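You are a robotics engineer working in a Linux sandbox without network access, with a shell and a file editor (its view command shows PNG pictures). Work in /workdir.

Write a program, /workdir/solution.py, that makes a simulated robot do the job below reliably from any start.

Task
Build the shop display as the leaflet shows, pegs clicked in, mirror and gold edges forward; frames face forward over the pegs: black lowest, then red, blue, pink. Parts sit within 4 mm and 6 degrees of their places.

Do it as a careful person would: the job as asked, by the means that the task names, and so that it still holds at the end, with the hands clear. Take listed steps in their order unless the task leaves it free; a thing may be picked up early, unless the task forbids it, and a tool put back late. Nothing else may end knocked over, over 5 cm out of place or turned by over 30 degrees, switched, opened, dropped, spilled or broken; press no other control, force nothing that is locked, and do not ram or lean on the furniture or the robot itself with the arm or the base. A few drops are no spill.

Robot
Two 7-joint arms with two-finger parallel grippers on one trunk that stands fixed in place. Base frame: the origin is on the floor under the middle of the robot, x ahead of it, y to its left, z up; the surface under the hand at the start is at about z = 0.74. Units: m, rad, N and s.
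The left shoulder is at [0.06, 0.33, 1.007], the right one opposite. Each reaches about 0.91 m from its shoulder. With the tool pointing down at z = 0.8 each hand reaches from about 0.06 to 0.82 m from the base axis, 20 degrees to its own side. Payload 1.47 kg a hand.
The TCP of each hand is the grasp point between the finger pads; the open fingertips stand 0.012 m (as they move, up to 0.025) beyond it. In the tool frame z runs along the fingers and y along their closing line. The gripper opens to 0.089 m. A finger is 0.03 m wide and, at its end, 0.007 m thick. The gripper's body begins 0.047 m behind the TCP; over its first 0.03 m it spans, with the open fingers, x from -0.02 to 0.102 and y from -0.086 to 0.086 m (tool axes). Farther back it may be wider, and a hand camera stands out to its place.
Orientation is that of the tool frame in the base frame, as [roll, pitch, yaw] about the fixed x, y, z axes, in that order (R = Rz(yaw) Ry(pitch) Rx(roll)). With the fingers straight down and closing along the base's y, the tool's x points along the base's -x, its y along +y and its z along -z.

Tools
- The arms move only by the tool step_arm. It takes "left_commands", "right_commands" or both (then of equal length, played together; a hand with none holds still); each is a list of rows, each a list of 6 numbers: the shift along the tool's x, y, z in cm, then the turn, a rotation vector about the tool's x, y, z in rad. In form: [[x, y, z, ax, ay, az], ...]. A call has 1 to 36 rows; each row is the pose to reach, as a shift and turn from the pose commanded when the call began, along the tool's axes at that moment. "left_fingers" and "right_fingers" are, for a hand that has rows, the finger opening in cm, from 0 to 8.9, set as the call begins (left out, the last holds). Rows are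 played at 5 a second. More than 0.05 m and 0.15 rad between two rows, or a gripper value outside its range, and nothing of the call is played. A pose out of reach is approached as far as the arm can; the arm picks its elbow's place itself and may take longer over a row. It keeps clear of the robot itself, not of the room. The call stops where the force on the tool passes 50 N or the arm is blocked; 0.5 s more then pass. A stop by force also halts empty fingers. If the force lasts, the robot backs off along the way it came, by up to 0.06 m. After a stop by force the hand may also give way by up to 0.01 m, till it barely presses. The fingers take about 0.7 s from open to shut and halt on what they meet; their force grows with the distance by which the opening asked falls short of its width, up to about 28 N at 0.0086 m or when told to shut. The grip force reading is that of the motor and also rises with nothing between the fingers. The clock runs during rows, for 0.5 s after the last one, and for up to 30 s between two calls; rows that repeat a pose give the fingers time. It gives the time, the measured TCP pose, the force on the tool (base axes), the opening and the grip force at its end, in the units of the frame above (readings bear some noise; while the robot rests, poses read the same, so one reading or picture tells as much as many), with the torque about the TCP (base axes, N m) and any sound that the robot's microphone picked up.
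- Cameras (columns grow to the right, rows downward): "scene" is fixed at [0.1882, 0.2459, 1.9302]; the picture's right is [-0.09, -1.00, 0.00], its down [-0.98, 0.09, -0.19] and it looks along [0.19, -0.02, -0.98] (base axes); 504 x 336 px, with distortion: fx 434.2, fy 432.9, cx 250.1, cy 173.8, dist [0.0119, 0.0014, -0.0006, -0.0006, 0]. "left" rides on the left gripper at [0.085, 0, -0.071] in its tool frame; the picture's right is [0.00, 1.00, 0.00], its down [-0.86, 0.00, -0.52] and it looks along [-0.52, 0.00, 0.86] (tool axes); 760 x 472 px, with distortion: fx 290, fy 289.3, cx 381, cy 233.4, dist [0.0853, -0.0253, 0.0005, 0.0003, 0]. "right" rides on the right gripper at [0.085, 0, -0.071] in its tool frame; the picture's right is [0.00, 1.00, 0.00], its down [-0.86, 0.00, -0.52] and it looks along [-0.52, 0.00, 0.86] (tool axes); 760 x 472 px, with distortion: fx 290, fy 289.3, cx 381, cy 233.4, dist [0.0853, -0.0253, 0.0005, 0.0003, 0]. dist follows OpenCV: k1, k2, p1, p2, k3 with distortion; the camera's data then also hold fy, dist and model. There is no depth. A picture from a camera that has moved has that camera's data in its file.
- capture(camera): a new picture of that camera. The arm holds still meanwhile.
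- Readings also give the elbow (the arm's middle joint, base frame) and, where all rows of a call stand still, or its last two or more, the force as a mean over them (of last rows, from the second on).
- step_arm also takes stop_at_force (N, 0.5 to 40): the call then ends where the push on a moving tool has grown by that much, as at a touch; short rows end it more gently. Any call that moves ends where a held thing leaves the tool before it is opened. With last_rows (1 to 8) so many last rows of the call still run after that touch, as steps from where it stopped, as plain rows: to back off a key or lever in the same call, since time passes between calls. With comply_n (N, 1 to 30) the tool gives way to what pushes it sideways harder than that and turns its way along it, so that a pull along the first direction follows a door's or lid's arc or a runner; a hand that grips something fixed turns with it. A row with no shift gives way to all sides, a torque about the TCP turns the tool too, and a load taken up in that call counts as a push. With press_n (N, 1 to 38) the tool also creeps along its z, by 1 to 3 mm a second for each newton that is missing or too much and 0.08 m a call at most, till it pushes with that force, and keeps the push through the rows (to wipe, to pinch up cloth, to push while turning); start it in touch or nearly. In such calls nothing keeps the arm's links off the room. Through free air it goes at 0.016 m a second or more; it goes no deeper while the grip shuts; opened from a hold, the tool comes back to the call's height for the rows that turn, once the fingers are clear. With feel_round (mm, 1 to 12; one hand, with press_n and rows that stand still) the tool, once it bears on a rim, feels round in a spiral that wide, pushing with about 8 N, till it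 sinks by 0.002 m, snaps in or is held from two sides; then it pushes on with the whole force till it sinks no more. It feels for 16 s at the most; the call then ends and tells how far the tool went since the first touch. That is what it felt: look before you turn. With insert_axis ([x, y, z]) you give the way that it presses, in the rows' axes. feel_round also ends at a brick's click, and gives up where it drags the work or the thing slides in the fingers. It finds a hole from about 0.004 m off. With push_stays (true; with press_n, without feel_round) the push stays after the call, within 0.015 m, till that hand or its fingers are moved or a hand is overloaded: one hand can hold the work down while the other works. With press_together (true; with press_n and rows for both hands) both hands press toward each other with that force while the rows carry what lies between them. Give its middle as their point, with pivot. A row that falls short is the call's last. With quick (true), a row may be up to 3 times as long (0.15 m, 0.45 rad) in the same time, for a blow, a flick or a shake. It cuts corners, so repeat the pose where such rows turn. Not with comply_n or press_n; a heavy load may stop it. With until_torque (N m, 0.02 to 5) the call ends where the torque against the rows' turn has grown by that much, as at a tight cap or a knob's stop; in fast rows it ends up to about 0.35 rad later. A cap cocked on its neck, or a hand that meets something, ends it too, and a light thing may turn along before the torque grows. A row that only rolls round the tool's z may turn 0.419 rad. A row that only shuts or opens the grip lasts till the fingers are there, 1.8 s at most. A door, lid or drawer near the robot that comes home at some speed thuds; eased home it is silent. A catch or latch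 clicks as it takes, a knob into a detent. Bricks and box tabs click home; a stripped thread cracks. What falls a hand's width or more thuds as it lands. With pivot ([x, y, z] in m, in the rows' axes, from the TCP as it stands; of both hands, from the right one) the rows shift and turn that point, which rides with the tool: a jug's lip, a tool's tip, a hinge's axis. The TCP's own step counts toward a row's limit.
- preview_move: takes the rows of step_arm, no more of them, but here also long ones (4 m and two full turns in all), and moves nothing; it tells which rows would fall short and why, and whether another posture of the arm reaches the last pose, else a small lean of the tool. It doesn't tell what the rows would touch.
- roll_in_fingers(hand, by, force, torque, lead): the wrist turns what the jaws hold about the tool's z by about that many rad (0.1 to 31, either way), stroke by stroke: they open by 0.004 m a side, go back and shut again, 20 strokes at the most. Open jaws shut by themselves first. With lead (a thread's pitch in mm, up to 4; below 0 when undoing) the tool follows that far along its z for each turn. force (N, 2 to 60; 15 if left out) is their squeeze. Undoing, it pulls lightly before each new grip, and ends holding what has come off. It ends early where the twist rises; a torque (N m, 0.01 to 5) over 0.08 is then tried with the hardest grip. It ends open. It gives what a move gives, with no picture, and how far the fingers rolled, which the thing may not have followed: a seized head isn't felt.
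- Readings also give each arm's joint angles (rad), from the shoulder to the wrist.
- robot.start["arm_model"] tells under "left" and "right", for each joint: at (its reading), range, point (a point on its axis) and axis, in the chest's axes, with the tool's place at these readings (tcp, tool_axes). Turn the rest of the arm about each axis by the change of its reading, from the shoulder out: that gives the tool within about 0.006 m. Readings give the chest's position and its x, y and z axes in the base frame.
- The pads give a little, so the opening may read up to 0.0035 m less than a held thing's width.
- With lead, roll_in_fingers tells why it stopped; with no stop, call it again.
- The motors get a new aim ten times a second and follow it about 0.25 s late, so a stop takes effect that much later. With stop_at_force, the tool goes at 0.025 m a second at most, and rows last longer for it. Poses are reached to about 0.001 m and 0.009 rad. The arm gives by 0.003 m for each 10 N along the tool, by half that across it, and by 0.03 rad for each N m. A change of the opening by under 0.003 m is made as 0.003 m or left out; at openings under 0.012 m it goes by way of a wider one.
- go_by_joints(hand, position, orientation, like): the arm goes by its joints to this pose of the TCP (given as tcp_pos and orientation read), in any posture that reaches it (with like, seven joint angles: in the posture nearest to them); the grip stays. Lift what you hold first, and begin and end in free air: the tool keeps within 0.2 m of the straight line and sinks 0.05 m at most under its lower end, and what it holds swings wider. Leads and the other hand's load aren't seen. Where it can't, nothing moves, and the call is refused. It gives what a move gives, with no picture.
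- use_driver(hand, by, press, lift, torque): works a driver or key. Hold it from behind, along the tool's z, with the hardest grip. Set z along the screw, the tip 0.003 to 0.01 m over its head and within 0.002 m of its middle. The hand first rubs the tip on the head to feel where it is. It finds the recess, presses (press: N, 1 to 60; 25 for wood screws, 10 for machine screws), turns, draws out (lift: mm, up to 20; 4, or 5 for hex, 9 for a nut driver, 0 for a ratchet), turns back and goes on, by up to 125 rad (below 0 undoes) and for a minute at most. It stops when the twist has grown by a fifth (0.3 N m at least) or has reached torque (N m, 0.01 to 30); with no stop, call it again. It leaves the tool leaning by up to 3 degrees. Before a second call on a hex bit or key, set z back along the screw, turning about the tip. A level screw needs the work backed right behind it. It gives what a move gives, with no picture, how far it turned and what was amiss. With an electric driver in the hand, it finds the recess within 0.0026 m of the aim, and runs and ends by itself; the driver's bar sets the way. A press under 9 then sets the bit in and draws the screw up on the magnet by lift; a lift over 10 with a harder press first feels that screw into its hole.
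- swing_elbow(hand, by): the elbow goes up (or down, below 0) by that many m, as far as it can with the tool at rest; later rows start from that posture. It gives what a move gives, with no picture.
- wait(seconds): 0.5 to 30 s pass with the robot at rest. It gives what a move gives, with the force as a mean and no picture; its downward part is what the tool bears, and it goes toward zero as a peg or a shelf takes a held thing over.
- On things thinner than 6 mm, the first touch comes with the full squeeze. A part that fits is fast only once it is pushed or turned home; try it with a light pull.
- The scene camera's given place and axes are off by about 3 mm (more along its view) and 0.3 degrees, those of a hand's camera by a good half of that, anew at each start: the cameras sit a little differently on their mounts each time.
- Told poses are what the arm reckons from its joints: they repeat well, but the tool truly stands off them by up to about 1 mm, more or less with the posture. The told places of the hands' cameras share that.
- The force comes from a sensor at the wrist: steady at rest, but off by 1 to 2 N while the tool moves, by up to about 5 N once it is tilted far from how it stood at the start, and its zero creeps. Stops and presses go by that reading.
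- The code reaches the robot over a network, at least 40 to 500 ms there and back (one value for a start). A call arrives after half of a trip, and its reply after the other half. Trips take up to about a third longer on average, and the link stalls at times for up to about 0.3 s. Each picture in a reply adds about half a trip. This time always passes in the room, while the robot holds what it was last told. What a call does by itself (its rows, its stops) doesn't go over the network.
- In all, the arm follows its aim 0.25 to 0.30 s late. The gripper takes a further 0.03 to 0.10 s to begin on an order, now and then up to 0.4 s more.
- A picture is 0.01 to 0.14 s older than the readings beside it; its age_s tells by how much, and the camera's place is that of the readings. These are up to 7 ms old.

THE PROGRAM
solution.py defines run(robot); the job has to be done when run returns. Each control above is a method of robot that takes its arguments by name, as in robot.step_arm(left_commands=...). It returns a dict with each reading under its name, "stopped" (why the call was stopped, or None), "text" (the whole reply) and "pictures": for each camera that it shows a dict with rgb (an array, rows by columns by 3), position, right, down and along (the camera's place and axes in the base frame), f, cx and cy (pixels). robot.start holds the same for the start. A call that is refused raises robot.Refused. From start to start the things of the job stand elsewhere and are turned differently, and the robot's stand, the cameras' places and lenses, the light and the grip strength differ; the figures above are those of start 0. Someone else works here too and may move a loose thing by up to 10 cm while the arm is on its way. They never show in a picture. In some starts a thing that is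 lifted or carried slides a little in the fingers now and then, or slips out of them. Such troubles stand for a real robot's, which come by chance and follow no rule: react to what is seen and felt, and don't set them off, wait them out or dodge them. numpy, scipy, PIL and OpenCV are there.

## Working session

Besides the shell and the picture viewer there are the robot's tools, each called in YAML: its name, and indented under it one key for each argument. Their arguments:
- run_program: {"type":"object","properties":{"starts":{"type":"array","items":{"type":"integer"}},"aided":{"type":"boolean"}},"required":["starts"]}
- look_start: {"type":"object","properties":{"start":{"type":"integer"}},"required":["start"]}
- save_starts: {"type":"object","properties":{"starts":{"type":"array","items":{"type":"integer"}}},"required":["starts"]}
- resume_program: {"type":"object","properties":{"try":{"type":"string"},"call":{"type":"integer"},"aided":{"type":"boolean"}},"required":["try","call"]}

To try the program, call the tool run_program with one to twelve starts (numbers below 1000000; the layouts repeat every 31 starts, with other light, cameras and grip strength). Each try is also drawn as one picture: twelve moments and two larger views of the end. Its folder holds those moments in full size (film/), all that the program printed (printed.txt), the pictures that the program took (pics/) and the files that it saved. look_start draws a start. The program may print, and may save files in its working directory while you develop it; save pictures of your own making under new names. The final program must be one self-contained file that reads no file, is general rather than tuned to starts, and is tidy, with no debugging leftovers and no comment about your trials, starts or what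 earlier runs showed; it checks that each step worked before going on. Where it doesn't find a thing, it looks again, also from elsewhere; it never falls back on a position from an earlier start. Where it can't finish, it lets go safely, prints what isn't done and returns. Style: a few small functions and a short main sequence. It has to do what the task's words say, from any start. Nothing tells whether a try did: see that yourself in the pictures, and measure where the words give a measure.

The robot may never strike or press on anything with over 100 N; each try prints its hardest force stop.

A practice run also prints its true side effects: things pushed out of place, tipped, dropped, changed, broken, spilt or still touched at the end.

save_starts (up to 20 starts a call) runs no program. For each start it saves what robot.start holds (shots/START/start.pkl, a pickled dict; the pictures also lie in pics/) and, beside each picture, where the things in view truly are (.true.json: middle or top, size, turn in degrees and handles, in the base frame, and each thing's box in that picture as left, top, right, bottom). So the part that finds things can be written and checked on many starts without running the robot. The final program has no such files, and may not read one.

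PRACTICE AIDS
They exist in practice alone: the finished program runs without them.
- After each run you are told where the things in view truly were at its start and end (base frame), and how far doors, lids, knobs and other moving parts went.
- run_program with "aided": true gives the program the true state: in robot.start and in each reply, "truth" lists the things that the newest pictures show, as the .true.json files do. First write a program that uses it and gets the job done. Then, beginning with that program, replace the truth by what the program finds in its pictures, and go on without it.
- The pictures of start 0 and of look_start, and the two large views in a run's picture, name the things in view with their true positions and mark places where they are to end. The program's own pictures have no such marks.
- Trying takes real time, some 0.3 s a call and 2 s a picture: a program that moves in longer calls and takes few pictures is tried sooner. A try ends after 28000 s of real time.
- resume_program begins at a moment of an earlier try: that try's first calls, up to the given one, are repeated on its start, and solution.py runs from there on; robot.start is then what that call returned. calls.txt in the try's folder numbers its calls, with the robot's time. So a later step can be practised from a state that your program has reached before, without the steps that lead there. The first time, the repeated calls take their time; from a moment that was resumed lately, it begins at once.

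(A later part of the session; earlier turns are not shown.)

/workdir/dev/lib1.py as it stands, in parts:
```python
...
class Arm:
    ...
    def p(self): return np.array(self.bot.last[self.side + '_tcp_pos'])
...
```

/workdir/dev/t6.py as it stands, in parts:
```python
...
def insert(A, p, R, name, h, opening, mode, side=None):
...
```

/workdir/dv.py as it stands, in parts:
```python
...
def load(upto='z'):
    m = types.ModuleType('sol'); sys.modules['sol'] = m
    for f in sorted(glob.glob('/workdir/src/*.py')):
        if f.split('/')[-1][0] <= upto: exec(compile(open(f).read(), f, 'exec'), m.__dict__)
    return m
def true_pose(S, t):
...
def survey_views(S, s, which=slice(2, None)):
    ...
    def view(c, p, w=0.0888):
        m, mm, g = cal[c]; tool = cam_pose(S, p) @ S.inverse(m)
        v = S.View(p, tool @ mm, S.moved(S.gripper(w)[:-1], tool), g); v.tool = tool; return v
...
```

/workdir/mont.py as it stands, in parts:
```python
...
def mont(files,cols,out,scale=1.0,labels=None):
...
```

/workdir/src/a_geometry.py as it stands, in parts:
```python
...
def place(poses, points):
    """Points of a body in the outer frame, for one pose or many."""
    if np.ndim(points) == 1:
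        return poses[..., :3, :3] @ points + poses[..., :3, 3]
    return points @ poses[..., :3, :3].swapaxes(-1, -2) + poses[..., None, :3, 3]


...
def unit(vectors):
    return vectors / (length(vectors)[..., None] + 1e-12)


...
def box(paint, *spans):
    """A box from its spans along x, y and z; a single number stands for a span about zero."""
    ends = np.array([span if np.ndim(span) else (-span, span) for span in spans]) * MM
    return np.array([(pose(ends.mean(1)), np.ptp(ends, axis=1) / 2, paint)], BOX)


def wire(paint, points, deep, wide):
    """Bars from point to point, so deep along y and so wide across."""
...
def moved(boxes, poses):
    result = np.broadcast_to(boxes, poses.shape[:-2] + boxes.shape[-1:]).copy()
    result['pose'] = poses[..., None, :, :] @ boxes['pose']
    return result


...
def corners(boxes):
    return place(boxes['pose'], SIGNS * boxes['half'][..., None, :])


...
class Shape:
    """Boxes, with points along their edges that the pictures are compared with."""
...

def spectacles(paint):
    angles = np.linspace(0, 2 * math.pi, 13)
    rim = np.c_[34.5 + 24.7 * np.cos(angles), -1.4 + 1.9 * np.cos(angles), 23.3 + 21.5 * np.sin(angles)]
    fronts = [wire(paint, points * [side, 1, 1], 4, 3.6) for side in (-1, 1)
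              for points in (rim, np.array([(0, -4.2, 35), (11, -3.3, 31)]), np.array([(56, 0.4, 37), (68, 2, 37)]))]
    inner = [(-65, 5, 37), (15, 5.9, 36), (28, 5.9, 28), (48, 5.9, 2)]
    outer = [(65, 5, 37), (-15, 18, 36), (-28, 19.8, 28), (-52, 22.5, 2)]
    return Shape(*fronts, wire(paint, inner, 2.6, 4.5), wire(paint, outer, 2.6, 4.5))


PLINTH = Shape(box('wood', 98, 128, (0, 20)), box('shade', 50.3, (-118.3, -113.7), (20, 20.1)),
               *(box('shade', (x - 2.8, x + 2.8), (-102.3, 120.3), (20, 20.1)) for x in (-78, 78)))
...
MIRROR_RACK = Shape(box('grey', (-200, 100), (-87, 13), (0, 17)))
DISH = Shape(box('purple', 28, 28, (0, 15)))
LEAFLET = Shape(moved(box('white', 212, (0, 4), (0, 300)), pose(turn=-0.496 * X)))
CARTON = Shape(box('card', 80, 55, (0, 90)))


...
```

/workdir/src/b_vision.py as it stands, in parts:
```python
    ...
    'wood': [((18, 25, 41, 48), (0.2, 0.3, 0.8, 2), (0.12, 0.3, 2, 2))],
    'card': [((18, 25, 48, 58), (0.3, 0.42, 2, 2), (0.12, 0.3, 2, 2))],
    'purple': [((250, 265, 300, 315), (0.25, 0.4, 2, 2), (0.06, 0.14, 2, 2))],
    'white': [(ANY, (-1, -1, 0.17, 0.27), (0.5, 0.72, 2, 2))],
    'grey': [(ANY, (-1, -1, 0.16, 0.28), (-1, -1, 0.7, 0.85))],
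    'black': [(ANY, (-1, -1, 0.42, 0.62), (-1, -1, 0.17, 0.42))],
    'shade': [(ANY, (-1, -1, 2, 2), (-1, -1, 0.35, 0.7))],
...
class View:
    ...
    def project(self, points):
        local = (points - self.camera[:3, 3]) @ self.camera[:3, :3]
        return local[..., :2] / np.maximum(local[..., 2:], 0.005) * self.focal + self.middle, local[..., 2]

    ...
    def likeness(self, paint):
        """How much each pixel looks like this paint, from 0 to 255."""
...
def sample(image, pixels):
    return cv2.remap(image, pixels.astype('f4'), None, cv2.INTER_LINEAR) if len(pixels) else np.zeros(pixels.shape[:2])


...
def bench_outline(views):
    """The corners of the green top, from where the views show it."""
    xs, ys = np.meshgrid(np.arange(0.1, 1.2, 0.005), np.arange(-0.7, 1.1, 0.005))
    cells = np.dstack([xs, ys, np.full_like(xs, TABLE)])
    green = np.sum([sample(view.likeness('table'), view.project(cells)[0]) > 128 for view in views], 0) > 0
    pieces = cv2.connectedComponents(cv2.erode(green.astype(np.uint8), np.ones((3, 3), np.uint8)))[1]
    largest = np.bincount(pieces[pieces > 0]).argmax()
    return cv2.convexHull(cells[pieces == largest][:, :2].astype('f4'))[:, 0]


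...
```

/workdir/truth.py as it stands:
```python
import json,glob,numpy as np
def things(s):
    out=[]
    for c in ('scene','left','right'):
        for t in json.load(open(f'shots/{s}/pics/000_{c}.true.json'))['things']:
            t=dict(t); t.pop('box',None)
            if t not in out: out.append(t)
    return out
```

View /workdir/start0/pics/000_scene.png

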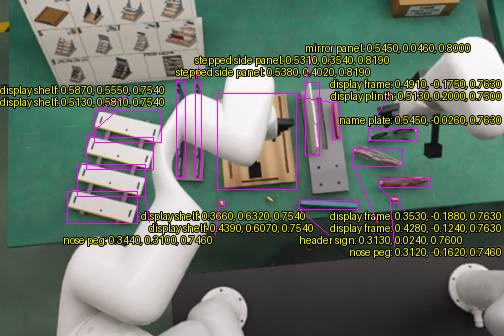

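```bash
cd /workdir; python -c "
import pickle,json
st=pickle.load(open('shots/0/start.pkl','rb'))
print(st.keys()); print(json.dumps(st['arm_model'])[:2500]); print(st['text'][:3000])
from truth import things
for t in things(0): print(t)
"; ls view runs; nproc; free -m
```

```text
dict_keys(['stopped', 'text', 'clock', 'left_tcp_pos', 'left_orientation', 'left_force', 'left_moment', 'left_gripper_width', 'left_gripper_force', 'left_joint angles', 'left_elbow', 'right_tcp_pos', 'right_orientation', 'right_force', 'right_moment', 'right_gripper_width', 'right_gripper_force', 'right_joint angles', 'right_elbow', 'chest position', 'chest axes', 'pictures', 'arm_model'])
{"left": {"at": [1.23011, -0.41783, -0.79186, 2.09003, -0.30002, 1.3631, -2.59513], "range": [[-3.05433, 3.05433], [-2.02458, 2.05949], [-3.05433, 3.05433], [-0.05236, 3.15905], [-3.05433, 3.05433], [-1.65806, 3.10669], [-3.05433, 3.05433]], "point": [[0.06, 0.33, 0.0], [0.06, 0.33, 0.0], [0.0203, 0.442, 0.2678], [0.0668, 0.4228, 0.2828], [0.378, 0.2602, 0.2847], [0.378, 0.2602, 0.2847], [0.4429, 0.2207, 0.1877]], "axis": [[0.0, 0.0, -1.0], [0.9425, 0.3342, 0.0], [0.1356, -0.3824, -0.914], [0.4447, 0.8478, -0.2888], [-0.836, 0.5086, 0.206], [0.5199, 0.8542, 0.0005], [-0.0004, -0.0003, 1.0]], "slides": [false, false, false, false, false, false, false], "tcp": [0.443, 0.2207, 0.0379], "tool_axes": [[-1.0, 0.0003, -0.0004], [0.0003, 1.0, 0.0003], [0.0004, 0.0003, -1.0]]}, "right": {"at": [0.63687, -0.12514, -0.1227, 1.92807, -0.01571, 1.3371, -2.62201], "range": [[-3.05433, 3.05433], [-2.02458, 2.05949], [-3.05433, 3.05433], [-0.05236, 3.15905], [-3.05433, 3.05433], [-1.65806, 3.10669], [-3.05433, 3.05433]], "point": [[0.06, -0.33, 0.0], [0.06, -0.33, 0.0], [0.0306, -0.3517, 0.2907], [0.076, -0.3262, 0.2972],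 [0.3816, -0.1531, 0.2935], [0.3816, -0.1531, 0.2935], [0.4476, -0.1154, 0.1966]], "axis": [[0.0, 0.0, 1.0], [-0.5946, 0.804, 0.0], [-0.1003, -0.0742, 0.9922], [-0.4925, 0.8702, 0.0153], [0.845, 0.4823, -0.2309], [-0.4957, 0.8685, -0.0001], [0.0007, 0.0003, -1.0]], "slides": [false, false, false, false, false, false, false], "tcp": [0.4477, -0.1154, 0.0468], "tool_axes": [[-1.0, 0.0008, -0.0007], [0.0008, 1.0, 0.0003], [0.0007, 0.0003, -1.0]]}}
clock: 0.0
left_tcp_pos: [0.443, 0.2205, 1.0448]
left_orientation: [-3.141, 0.0, -3.142]
left_force: [0.0, 0.0, 0.0]
left_moment: [0.0, 0.0, 0.0]
left_gripper_width: 0.0889
left_gripper_force: 0.1
left_joint angles: [1.23, -0.417, -0.792, 2.089, -0.3, 1.363, -2.595]
left_elbow: [0.067, 0.423, 1.2899]
right_tcp_pos: [0.4476, -0.1155, 1.054]
right_orientation: [-3.141, 0.0, 3.14]
right_force: [0.0, 0.0, 0.0]
right_moment: [0.0, 0.0, 0.0]
right_gripper_width: 0.0889
right_gripper_force: 0.1
right_joint angles: [0.637, -0.126, -0.122, 1.929, -0.016, 1.337, -2.621]
right_elbow: [0.0759, -0.3259, 1.3041]
chest position: [0.0001, 0.0, 1.0069]
chest axes: [[1.0, -0.0002, 0.0], [0.0002, 1.0, 0.0], [0.0, 0.0, 1.0]]
{'name': 'display plinth', 'centre': [0.513, 0.2, 0.75], 'size': [0.196, 0.256, 0.02], 'yaw': -90.0, 'tilt': 0, 'foot_top_z': [0.74, 0.76]}
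{'name': 'stepped side panel', 'centre': [0.538, 0.402, 0.819], 'size': [0.222, 0.005, 0.15], 'yaw': -8.0, 'tilt': 0, 'foot_top_z': [0.744, 0.894]}
{'name': 'stepped side panel', 'centre': [0.531, 0.354, 0.819], 'size': [0.222, 0.005, 0.15], 'yaw': -8.0, 'tilt': 0, 'foot_top_z': [0.744, 0.894]}
{'name': 'display shelf', 'centre': [0.366, 0.632, 0.754], 'size': [0.18, 0.048, 0.005], 'yaw': -109.0, 'tilt': 0, 'foot_top_z': [0.752, 0.757]}
{'name': 'display frame', 'centre': [0.491, -0.175, 0.763], 'size': [0.137, 0.013, 0.047], 'yaw': 96.0, 'tilt': 0, 'foot_top_z': [0.74, 0.787]}
{'name': 'display shelf', 'centre': [0.439, 0.607, 0.754], 'size': [0.18, 0.048, 0.005], 'yaw': -109.0, 'tilt': 0, 'foot_top_z': [0.752, 0.757]}
{'name': 'display frame', 'centre': [0.353, -0.188, 0.763], 'size': [0.137, 0.013, 0.047], 'yaw': -91.0, 'tilt': 0, 'foot_top_z': [0.74, 0.787]}
{'name': 'display shelf', 'centre': [0.513, 0.581, 0.754], 'size': [0.18, 0.048, 0.005], 'yaw': -109.0, 'tilt': 0, 'foot_top_z': [0.752, 0.757]}
{'name': 'display frame', 'centre': [0.54, -0.213, 0.763], 'size': [0.137, 0.013, 0.047], 'yaw': -92.0, 'tilt': 0, 'foot_top_z': [0.74, 0.787]}
{'name': 'display shelf', 'centre': [0.587, 0.555, 0.754], 'size': [0.18, 0.048, 0.005], 'yaw': -109.0, 'tilt': 0, 'foot_top_z': [0.752, 0.757]}
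{'name': 'display frame', 'centre': [0.428, -0.124, 0.763], 'size': [0.137, 0.013, 0.047], 'yaw': -114.0, 'tilt': 0, 'foot_top_z': [0.74, 0.787]}
{'name': 'mirror panel', 'centre': [0.545, 0.046, 0.8], 'size': [0.18, 0.004, 0.112], 'yaw': 0.0, 'tilt': 0, 'foot_top_z': [0.744, 0.856]}
{'name': 'header sign', 'centre': [0.313, 0.024, 0.76], 'size': [0.15, 0.012, 0.04], 'yaw': -99.0, 'tilt': 0, 'foot_top_z': [0.74, 0.78]}
{'name': 'name plate', 'centre': [0.545, -0.026, 0.763], 'size': [0.1, 0.004, 0.034], 'yaw': 0.0, 'tilt': 0, 'foot_top_z': [0.746, 0.78]}
{'name': 'nose peg', 'centre': [0.312, -0.162, 0.746], 'size': [0.013, 0.013, 0.021], 'yaw': 81.0, 'tilt': 90, 'foot_top_z': [0.74, 0.753]}
{'name': 'nose peg', 'centre': [0.344, 0.31, 0.746], 'size': [0.013, 0.013, 0.021], 'yaw': -173.0, 'tilt': 90, 'foot_top_z': [0.74, 0.753]}
runs:
002_start1
004_start6
005_start6
006_start6
007_start6
008_start0
008_start2
008_start4
008_start6
009_start1
009_start10
009_start11
009_start15
009_start17
009_start2
009_start25
009_start27
009_start3
009_start6
009_start7
009_start9
010_start0
010_start12
010_start13
010_start14
010_start16
010_start21
010_start28
010_start30
010_start4
010_start5
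010_start6
010_start8
011_start14
011_start18
011_start19
011_start20
011_start21
011_start22
011_start23
011_start24
011_start26
011_start29
011_start4

view:
a.png
b.png
c.png
m1.png
m2.png
m3.png
2
               total        used        free      shared  buff/cache   available
Mem:            3984         320        3565          13         324        3663
Swap:              0           0           0
```

```bash
cd /workdir; python - <<'E'
import re
a=open('src/a_geometry.py').read()
old=a[a.index('def spectacles'):a.index('PLINTH = ')]
new='''def spectacles(paint):
    angles = np.linspace(0, 2 * math.pi, 13)
    rim = np.c_[34.4 + 25.1 * np.cos(angles), -1.4 + 1.9 * np.cos(angles), 23.3 + 21.6 * np.sin(angles)]
    front = ((rim, 2.5), ([(0, -4.2, 34.8), (10, -3.1, 32.1)], 2.9), ([(57, 0.4, 31.4), (68, 3.6, 31.4)], 4.3))
    inner = [(-66, 6.2, 32.4), (15.9, 6.4, 32.3), (32, 6.6, 25.3), (55.7, 6.4, 2)]
    outer = [(66, 6.2, 32.4), (-15.7, 17.8, 32.3), (-31, 20.1, 25.3), (-54.6, 23.3, 2)]
    return Shape(*(wire(paint, np.multiply(points, (side, 1, 1)), 3.6, wide) for side in (-1, 1) for points, wide in front),
                 wire(paint, inner, 2, 3.8), wire(paint, outer, 2, 3.8))


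'''
a=a.replace(old,new).replace("DISH = Shape(box('purple', 28, 28, (0, 15)))","DISH = Shape(box('purple', 25, 25, (0, 15)))").replace("CARTON = Shape(box('card', 80, 55, (0, 90)))\n","")
a=a.replace("result = np.broadcast_to(boxes, poses.shape[:-2] + boxes.shape[-1:]).copy()\n    result['pose'] = poses[..., None, :, :] @ boxes['pose']","placed = poses[..., None, :, :] @ boxes['pose']\n    result = np.broadcast_to(boxes, placed.shape[:-2]).copy()\n    result['pose'] = placed")
open('src/a_geometry.py','w').write(a)
b=open('src/b_vision.py').read()
b=b.replace("(-1, -1, 0.42, 0.62), (-1, -1, 0.17, 0.42)","(-1, -1, 0.36, 0.52), (-1, -1, 0.17, 0.42)").replace("    'card': [((18, 25, 48, 58), (0.3, 0.42, 2, 2), (0.12, 0.3, 2, 2))],\n","")
b=b.replace("green = np.sum([sample(view.likeness('table'), view.project(cells)[0]) > 128 for view in views], 0) > 0","green = np.any([sample(view.likeness('table') * (view.hsv[..., 1] > 80), view.project(cells)[0]) > 128 for view in views], 0)")
open('src/b_vision.py','w').write(b)
E
cat > /tmp/lay.py <<'E'
import sys; sys.path.insert(0,'/workdir')
from dv import *; from truth import things; from mont import mont
S=load('b'); ims=[]
for s in range(31):
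    im=np.full((230,330,3),255,np.uint8); P=lambda p:(int((0.9-p[1])*230),int((1.05-p[0])*230))
    for y in (0.33,-0.33): cv2.circle(im,P((0.06,y)),int(0.725*230),(200,200,200),1)
    for t in things(s):
        k,sh,T=true_pose(S,t); col={'plinth':(0,120,200),'side':(120,0,0),'shelf':(90,90,90),'mirror':(0,160,0),'header':(160,160,0),'plate':(0,0,255),'frame':(200,0,200),'peg':(0,0,0)}[k]
        for c in S.corners(S.moved(sh.boxes,T)): cv2.polylines(im,[cv2.convexHull(np.array([P(p) for p in c]))],True,col,1)
        if k not in('peg','frame','shelf','side'): cv2.line(im,P(T[:3,3]),P(S.place(T,np.array([0,-0.04,0]))),col,2)
    cv2.putText(im,str(s),(3,15),0,0.55,(0,0,0),2); ims.append(im)
    d={t['name']:t['yaw'] for t in things(s)}; print(s,[d.get(k) for k in('mirror panel','name plate','header sign')],end='; ')
mont(ims,6,'view/a.png')
E
OMP_NUM_THREADS=1 python /tmp/lay.py
```

```text
0 [0.0, 0.0, -99.0]; 1 [0.0, 0.0, -146.0]; 2 [0.0, 0.0, 71.0]; 3 [2.0, 2.0, 76.0]; 4 [0.0, 0.0, 0.0]; 5 [-1.0, -1.0, -103.0]; 6 [-4.0, -4.0, -4.0]; 7 [1.0, 1.0, 88.0]; 8 [4.0, 4.0, 113.0]; 9 [-2.0, -2.0, 55.0]; 10 [-3.0, -3.0, -87.0]; 11 [0.0, 0.0, -115.0]; 12 [-1.0, -1.0, 86.0]; 13 [0.0, 0.0, 0.0]; 14 [0.0, 0.0, 102.0]; 15 [-3.0, -3.0, -175.0]; 16 [0.0, 0.0, 0.0]; 17 [1.0, 1.0, -80.0]; 18 [3.0, 3.0, 141.0]; 19 [0.0, 0.0, -86.0]; 20 [5.0, 5.0, 5.0]; 21 [-2.0, -2.0, -2.0]; 22 [0.0, 0.0, 91.0]; 23 [-4.0, -4.0, -4.0]; 24 [-6.0, -6.0, -72.0]; 25 [2.0, 2.0, 141.0]; 26 [-3.0, -3.0, -96.0]; 27 [-2.0, -2.0, 89.0]; 28 [0.0, 0.0, 79.0]; 29 [-7.0, -7.0, -7.0]; 30 [0.0, 0.0, -82.0]; 
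```

View /workdir/view/a.png

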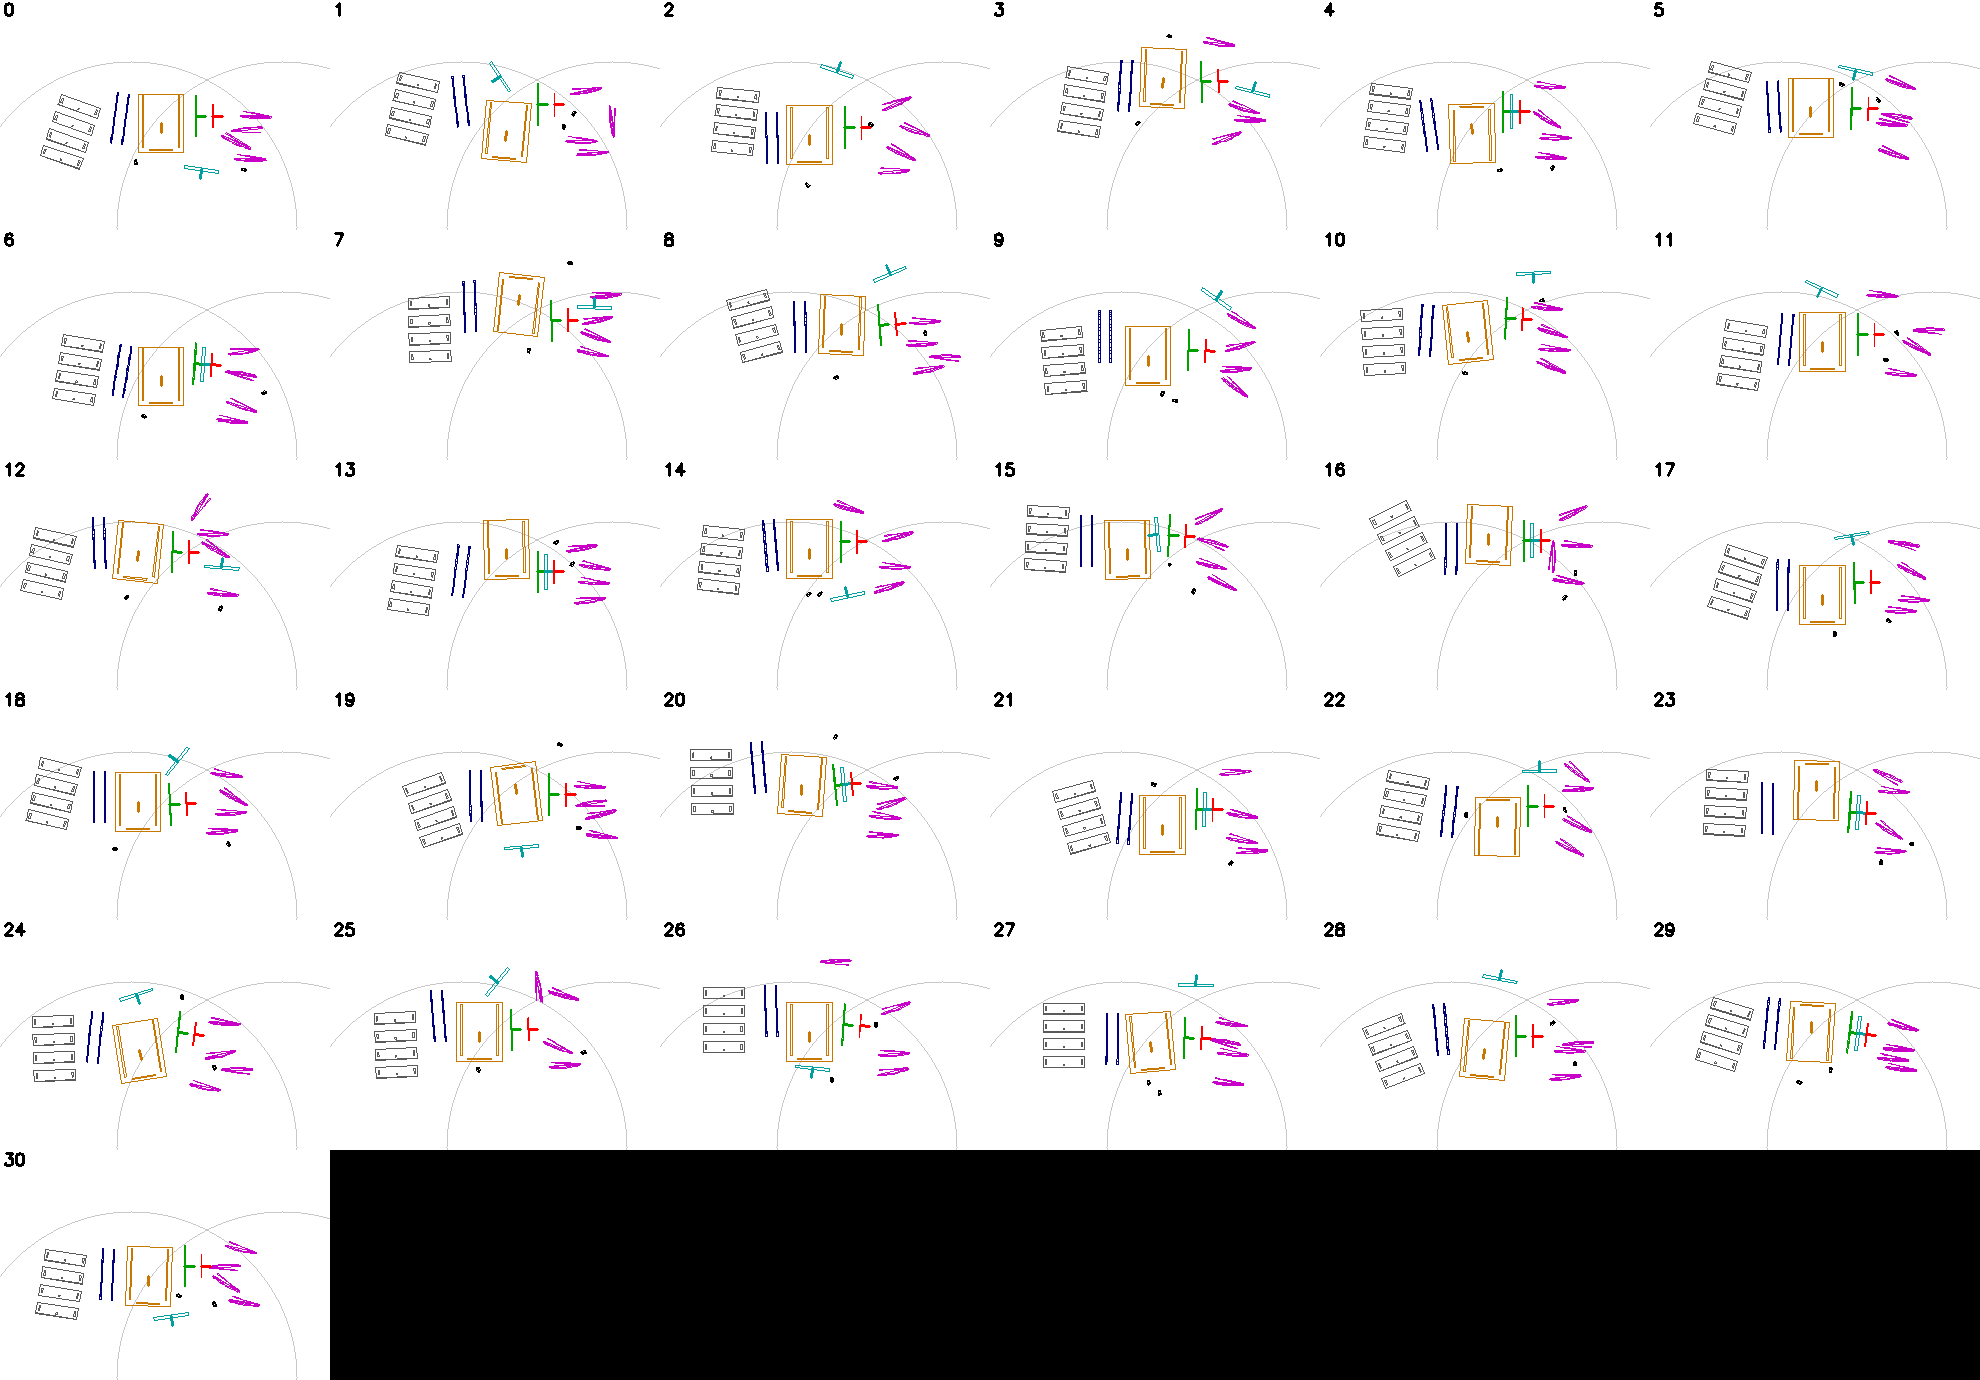

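```bash
cd /workdir; cat > /tmp/f.py <<'E'
import sys; sys.path.insert(0,'/workdir')
from dv import *; from truth import things; from mont import mont
S=load('b'); ims=[]
for s in (0,1,2,6,10,18,24,27):
    V,_=survey_views(S,s)
    for t in things(s):
        k,sh,T=true_pose(S,t)
        if k not in('header','plate','mirror'): continue
        h=sh.boxes['half'][0]; c=sh.boxes['pose'][0][:3,3]
        for side in(-1,1):
            u,v=np.meshgrid(np.linspace(-1,1,200)*-side,np.linspace(1,-1,70)); P=S.place(T,np.dstack([u*h[0],0*u+side*h[1],v*h[2]])+c)
            n=T[:3,1]*side; sc=[n@S.unit(w.camera[:3,3]-P[35,100])/np.linalg.norm(w.camera[:3,3]-P[35,100])*(S.sample(w.valid,w.project(P)[0]).mean()>.95) for w in V]
            w=V[np.argmax(sc)]; im=S.sample(w.rgb,w.project(P)[0])[:,:,::-1].copy(); cv2.putText(im,f'{s} {"F" if side<0 else "B"} {max(sc):.1f}',(2,12),0,.4,(0,255,255),1); ims.append((['header','plate','mirror'].index(k),s,side,im))
ims.sort(key=lambda a:(a[1],a[0],a[2])); mont([a[3] for a in ims],6,'view/a.png')
E
OMP_NUM_THREADS=1 python /tmp/f.py; grep -h -E "^grip|insert|feel" runs/010_start6/log.txt runs/010_start21/log.txt | cut -c1-330 | head -40; grep -h -E "feel|down|^grip|pull" runs/010_start0/log.txt runs/010_start5/log.txt | cut -c1-300
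```

```text
grip left 0.0 0.0048 27.3 [-0.6 -0.5  0. ] []
insert left t=34.6 err [-0.1 -0.7 14.7] rot [4. 2. 1.] F [-0.4  0.1  0. ] w 0.0048 ['stopped in row 5 (left hand): the force on the tool changed by as much as was asked; the c']
feel {'press_n': 12, 'feel_round': 3} 3.2 [-1.5 -0.2  0.3] [0.5 0.4 0.9] ['the left tool went since the first touch: [-0.0011, 0.0004, -0.01]', 'stopped in row 5 (left hand): it sank and bears again, or is held from two sides; the commanded pose is now th']
grip left 0.02 0.0201 0.1 [0.3 0.2 0.1] []
grip left 0.0 0.0048 27.3 [ 0.3 -0.4  0.1] []
insert left t=74.7 err [ 0.  -0.3 13.7] rot [ 6. -2. -4.] F [-0.5  0.2 -0.2] w 0.0048 ['stopped in row 6 (left hand): the force on the tool changed by as much as was asked; the c']
feel {'press_n': 12, 'feel_round': 3} 3.2 [-1.3 -0.6 -0.4] [1.7 0.1 0.1] ['the left tool went since the first touch: [-0.001, -0.0001, -0.0097]', 'stopped in row 5 (left hand): it sank and bears again, or is held from two sides; the commanded pose is now th']
grip left 0.02 0.0201 0.1 [0.5 0.1 0. ] []
grip left 0.0 0.0051 27.4 [-0.3  0.4  0. ] []
insert left t=38.2 err [-2.8 -1.3  9.6] rot [ 6. -3. -1.] F [-1.1 -0.2  0.1] w 0.0048 ['stopped in row 11 (left hand): the force on the tool changed by as much as was asked; the ']
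feel {'press_n': 12, 'feel_round': 3} 7.6 [-3.2 -0.7 -1.1] [-1.3 -0.4  1.1] ['the left tool went since the first touch: [0.0001, 0.0006, -0.0066]', 'stopped in row 5 (left hand): it sank and bears again, or is held from two sides; the commanded pose is now th']
grip left 0.02 0.0201 0.0 [ 0.2 -0.1  0. ] []
grip left 0.0 0.0051 26.5 [-0.3  0.1  0.2] []
insert left t=73.4 err [0.6 0.  0.2] rot [-1.  2.  1.] F [0.1 0.  0.5] w 0.0 []
grip left 0.02 0.0201 0.1 [0.1 0.  0.4] []
grip left 0.0 0.0479 27.3 [ 0.5 -0.2  0.2] []
insert left t=103.7 err [-0.4 -0.7  1.4] rot [-10.   2.  -5.] F [-2.   0.4  3.7] w 0.0479 []
grip left 0.058 0.0585 0.0 [ 0.4 -0.2  0.1] []
grip left 0.0 0.0479 28.3 [0.6 0.  0.4] []
insert left t=131.4 err [0.1 0.4 0.1] rot [ 2. -2. -0.] F [ 0.3 -0.3  0. ] w 0.0 []
grip left 0.058 0.0581 0.0 [0.4 0.  0.1] []
grip left 0.0 0.0479 27.8 [ 0.6 -0.1 -0.2] []
insert left t=158.9 err [-0.8 -1.   2. ] rot [-7. -1. -3.] F [-1.2  0.1  2.7] w 0.0479 []
grip left 0.058 0.0585 0.1 [ 0.6 -0.1  0. ] []
grip left 0.0 0.0479 28.0 [ 0.4 -0.3  0.3] []
insert left t=186.4 err [-0.5 -0.3  0.5] rot [-3. -0. -2.] F [-0.7 -0.5  0.5] w 0.0479 []
grip left 0.058 0.0585 0.1 [ 0.4 -0.1  0. ] []
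grip left 0.0 0.0041 25.9 [ 0.9 -0.5  0.2] []
insert left t=220.5 err [-0.1 -0.1  0.3] rot [-3.  1. -1.] F [-0.5  0.2 -0.6] w 0.0041 []
grip left 0.02 0.0201 0.1 [0.3 0.1 0.4] []
grip left 0.0 0.0119 27.7 [ 0.4 -0.4  0.6] []
insert left t=247.3 err [1.5 1.3 8.1] rot [-24.  -6.   3.] F [-0.9  1.9 10.8] w 0.0119 []
feel {'press_n': 12, 'feel_round': 3} 17.1 [1.6 3.9 2.3] [-0.4  1.7  7.5] ['the left tool went since the first touch: [0.0, 0.0026, -0.0016]']
grip left 0.024 0.0241 0.1 [ 0.5 -0.2  0.3] []
grip right 0.0 0.0127 27.5 [-0.2  0.   0.4] []
grip left 0 0.0127 28.2 [ 0.8 -0.3  0. ] []
grip right 0.03 0.0296 0.1 [ 1.4 -0.6  0.2] []
down left t=51.6 err [1.1 0.6 8.8] rot [-1. -1.  3.] F [0.2 0.2 0.4] w 0.0127 ['stopped in row 9 (left hand): the force on the tool changed by as much as was asked; the c']
feel {'press_n': 15} 1.7 [ 1.9  1.3 32.8] [-2.9 -3.  15.1] []
feel {'press_n': 15} 1.7 [ 2.2  1.6 32.8] [-2.5 -2.5 14.9] []
feel {'press_n': 25} 1.7 [ 2.1  2.3 27.5] [-2.8 -1.4 18.8] ['heard: snap']
feel {'press_n': 25} 1.6 [ 2.5  2.3 25.1] [-5.1 -3.3 27. ] []
feel {'press_n': 38} 1.7 [ 2.7  2.4 25.1] [-8.5 -6.6 38.6] []
feel {'press_n': 38} 1.7 [ 2.7  2.5 25.1] [-8.5 -6.8 38.7] []
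pull left t=63.0 err [ 0.2  0.  -2. ] rot [ 3. -1.  1.] F [-7.2 -4.9 34. ] w 0.0127 []
grip left 0.025 0.0247 0.1 [ 0.   0.1 -0.3] []
grip left 0 0.0127 27.3 [ 0.1  0.  -0.1] []
grip right 0.0 0.0 20.7 [-16.5   6.   22.2] []
grip left 0 0.0 22.8 [-0.1 -0.1  0.4] []
grip right 0.03 0.03 0.1 [-0.2 -0.1  0. ] []
down left t=62.8 err [-0.4  0.1  0.1] rot [0. 1. 3.] F [-0.2  0.   0.3] w 0.0 []
feel {'press_n': 38, 'feel_round': 2} 17.5 [-1.8  0.9 24.1] [ 0.9 -1.3  7. ] ['the left tool went since the first touch: [-0.0023, 0.0002, 0.0]']
pull left t=81.8 err [-0.3  0.2 -2.1] rot [0. 1. 1.] F [ 1.2 -0.7  5.4] w 0.0 []
grip left 0.025 0.0248 0.0 [0.5 0.  2.4] []
grip left 0 0.0 22.4 [ 0.  -0.1  0.2] []
```

View /workdir/view/a.png

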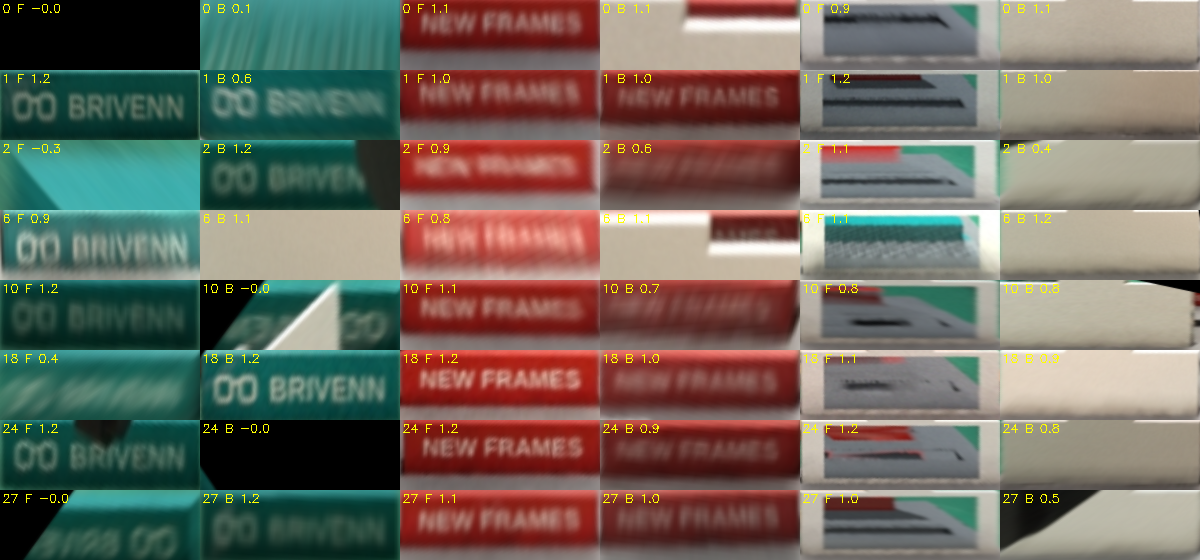

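```bash
cd /workdir; for s in 010_start4 010_start14 011_start18 011_start19 010_start18 010_start19; do [ -f runs/$s/log.txt ] && { echo == $s; grep -h -E "^(GRASP|open|shut|up|let|end|grip right 0 )" runs/$s/log.txt | cut -c1-100 | head -24; }; done; tail -n 42 dev/t7.py | cut -c1-220
```

```text
== 010_start4
GRASP 0.04 0.001 1.1344640137963142 0.028 [0.446, -0.125, 0.763] -89.0
open [12.2 -0.6 62.9] [0.446, -0.125, 0.763] -89.0 0
grip right 0 0.0152 27.8 [-0.2  0.2  1.1] []
shut [13.2 -4.  63.6] [0.443, -0.125, 0.764] -90.0 1
up [12.6 -3.  64.2] [0.444, -0.124, 0.823] -90.0 1
let [11.6 -3.  63.7] [0.444, -0.125, 0.763] -89.0 0
end [-51.1  -2.6  92.8] [0.444, -0.125, 0.763] -89.0 0
GRASP 0.04 0.001 1.1344640137963142 0.028 [0.444, -0.125, 0.763] -89.0
open [12.6 -1.3 63.4] [0.444, -0.125, 0.763] -89.0 0
grip right 0 0.0152 28.0 [0.3 0.2 0.6] []
shut [13.1 -3.2 63.1] [0.442, -0.125, 0.764] -90.0 1
up [-61.  -24.1  70.5] [0.421, -0.15, 0.753] -105.0 72
let [ -8.3 -24.8  45.9] [0.421, -0.15, 0.753] -105.0 72
end [-71.1 -23.7  74.8] [0.421, -0.15, 0.753] -105.0 72
GRASP 0.04 0.001 1.1344640137963142 0.028 [0.421, -0.15, 0.753] -105.0
open [ 4.  -1.2 67.2] [0.421, -0.15, 0.754] -106.0 78
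grip right 0 0.0064 27.6 [-0.1  0.   0.1] []
shut [ 3.2  3.  67.8] [0.425, -0.151, 0.753] -102.0 78
up [-30.9  -2.8  73. ] [0.416, -0.159, 0.779] -95.0 78
let [ 3.   4.1 68.4] [0.426, -0.151, 0.753] -104.0 77
end [-58.8   6.   99.8] [0.428, -0.149, 0.753] -105.0 73
== 010_start14
GRASP 0.0345 -0.003 0 0.041 [0.492, -0.098, 0.763] -71.0
open [34.   2.7 42.7] [0.492, -0.098, 0.763] -71.0 0
grip right 0 0.0052 26.4 [0. 0. 0.] []
shut [33.3  4.7 42.2] [0.494, -0.098, 0.764] -75.0 1
up [  6.2 -16.7 119.3] [0.483, -0.131, 0.747] -113.0 90
let [  6.7 -16.3  59.1] [0.483, -0.131, 0.747] -113.0 90
end [  7.3 -15.6 128.3] [0.483, -0.131, 0.747] -113.0 90
GRASP -0.0345 -0.003 0 0.041 [0.483, -0.131, 0.747] -113.0
open [-35.    3.3  59.2] [0.483, -0.131, 0.747] -113.0 90
grip right 0 0.0 22.6 [ 0.   0.  -0.3] []
shut [-34.8   3.4  59.1] [0.483, -0.131, 0.747] -113.0 90
up [-34.6   3.1 118.1] [0.483, -0.131, 0.747] -113.0 90
let [-35.    3.1  59.3] [0.483, -0.131, 0.747] -113.0 90
end [-34.3   3.4 128.7] [0.483, -0.131, 0.747] -113.0 90
GRASP 0.0345 -0.003 0 0.041 [0.483, -0.131, 0.747] -113.0
open [34.2  3.4 58.5] [0.483, -0.131, 0.747] -113.0 90
grip right 0 0.0 22.6 [-0.1  0.2 -0.1] []
shut [34.7  2.7 58.1] [0.483, -0.131, 0.747] -113.0 90
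up [ 35.3   3.4 117.9] [0.483, -0.131, 0.747] -113.0 90
let [34.6  3.2 58.7] [0.483, -0.131, 0.747] -113.0 90
end [ 35.3   2.8 128.5] [0.483, -0.131, 0.747] -113.0 90
== 011_start18
grip right 0 0.024 28.4 [-0.1  0.3  0.6] []
grip right 0 0.024 28.3 [-0.2  0.2  1.1] []
grip right 0 0.024 28.1 [-0.3 -0.1  0.4] []
grip right 0 0.024 28.4 [0.3 0.2 0.7] []
grip right 0 0.024 27.9 [ 0.3 -0.2  0.9] []
== 011_start19
grip right 0 0.024 27.7 [0.1 0.1 0.1] []
grip right 0 0.024 28.1 [0.1 0.6 0.2] []
grip right 0 0.024 28.2 [0.2 0.3 0.1] []
grip right 0 0.024 27.7 [0.1 0.4 0.4] []
grip right 0 0.024 27.7 [0.4 0.2 0.6] []
grip right 0 0.024 27.6 [0.1 0.4 0.6] ['stops so far: 1, the hardest at 50 N']
    s = np.array([0.06, 0.33 if A.side == 'left' else -0.33]); d = p[:2] - s
    jump(A, [*(s + d * min(1, 0.58 / np.linalg.norm(d))), 1.05], R)
def pick(A, tip, R, w, opening, name, back=0.05):
    p = tip - R[:, 2] * tipz(w)
    over(A, p, R); mv(A, p - R[:, 2] * (back + 0.06), R, fingers=opening); look(A, name)
    mv(A, p - R[:, 2] * back, R); look(A, name); mv(A, p, R, 'at', step=0.015); grip(A, 0.0); look(A, name)
    return p


def cycle(b, A, t, tip, R, w, opening):
    name = t['name']; ref = [np.array(t['centre'])]
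    def see(tag):
        T = [x for x in A.bot.call('capture', camera=A.side)['truth'] if x['name'] == name]
        if not T: log(tag, 'unseen', A.width); return None
        x = min(T, key=lambda x: np.linalg.norm(np.array(x['centre']) - (A.p + off if A.width > 0.002 and tag != 'end' else ref[0])))
        log('S', tag, f"t={b.last['clock']:.1f}", np.round((np.array(x['centre']) - A.p) * 1000), x['centre'], x['yaw'], x['tilt'], A.width); return x
    p = tip - R[:, 2] * tipz(w); off = ref[0] - p
    log('CYCLE', name, t['centre'], t['yaw'])
    mv(A, [*A.ap[:2], 1.04]); mv(A, [*p[:2], 1.0], R, fingers=opening); mv(A, p + UP * 0.08, R)
    mv(A, p, R, step=0.02); see('open'); grip(A, 0)
    if A.width > 0.002:
        for tag, q, step in (('3cm', p + UP * 0.03, 0.005), ('20cm', p + UP * 0.2, 0.025), ('away', p + UP * 0.2 + [-0.05, -0.15 if A is b.left else -0.1, 0], 0.03), ('back', p + UP * 0.03, None)):
            if step is None: r = mv(A, p + UP * 0.2, R); r = r if r['stopped'] else mv(A, q, R, step=0.03)
            else: r = mv(A, q, R, step=step)
            if r['stopped']: log('LOST at', tag, np.round((A.p - p) * 1000), r['stopped'][:30]); break
            see(tag)
        else: mv(A, p, R, 'down', step=0.005, stop_at_force=4)
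    grip(A, opening); mv(A, A.ap + UP * 0.1, R); x = see('end')
    return x or t
def run(robot):
    b = Bot(robot); b.T = robot.start['truth']; s = int(os.getcwd().split('start')[-1])
    survey(b)
    reach = lambda t, y: np.hypot(t['centre'][0] - 0.06, t['centre'][1] - y)
    S = [t for t in find(b, 'shelf') if reach(t, 0.33) < 0.63]; F = [t for t in find(b, 'frame') if reach(t, -0.33) < 0.63]; P = [t for t in find(b, 'side') if reach(t, 0.33) < 0.63]
    for k in range(13):
        kind = 'PFSPF'[(k + s) % 5]; L = {'P': P, 'F': F, 'S': S}[kind]
        L[:] = [t for t in L if t['tilt'] < 8]
        if not L: continue
        t = L[0]; c, a, n = axes(t)
        if kind == 'P': L[0] = cycle(b, b.left, t, c + a * 0.024 - UP * 0.035, tool(-UP, n, [-1, 0, 0]), 0.005, 0.02)
        if kind == 'S': L[0] = cycle(b, b.left, t, c - UP * 0.0115, tool(-UP, n, [0, -1, 0]), 0.048, 0.064)
        if kind == 'F': L[0] = cycle(b, b.right, t, c + n * 0.004 - UP * 0.015, tool(-UP, n, [0, 1, 0]), 0.024, 0.04)
```

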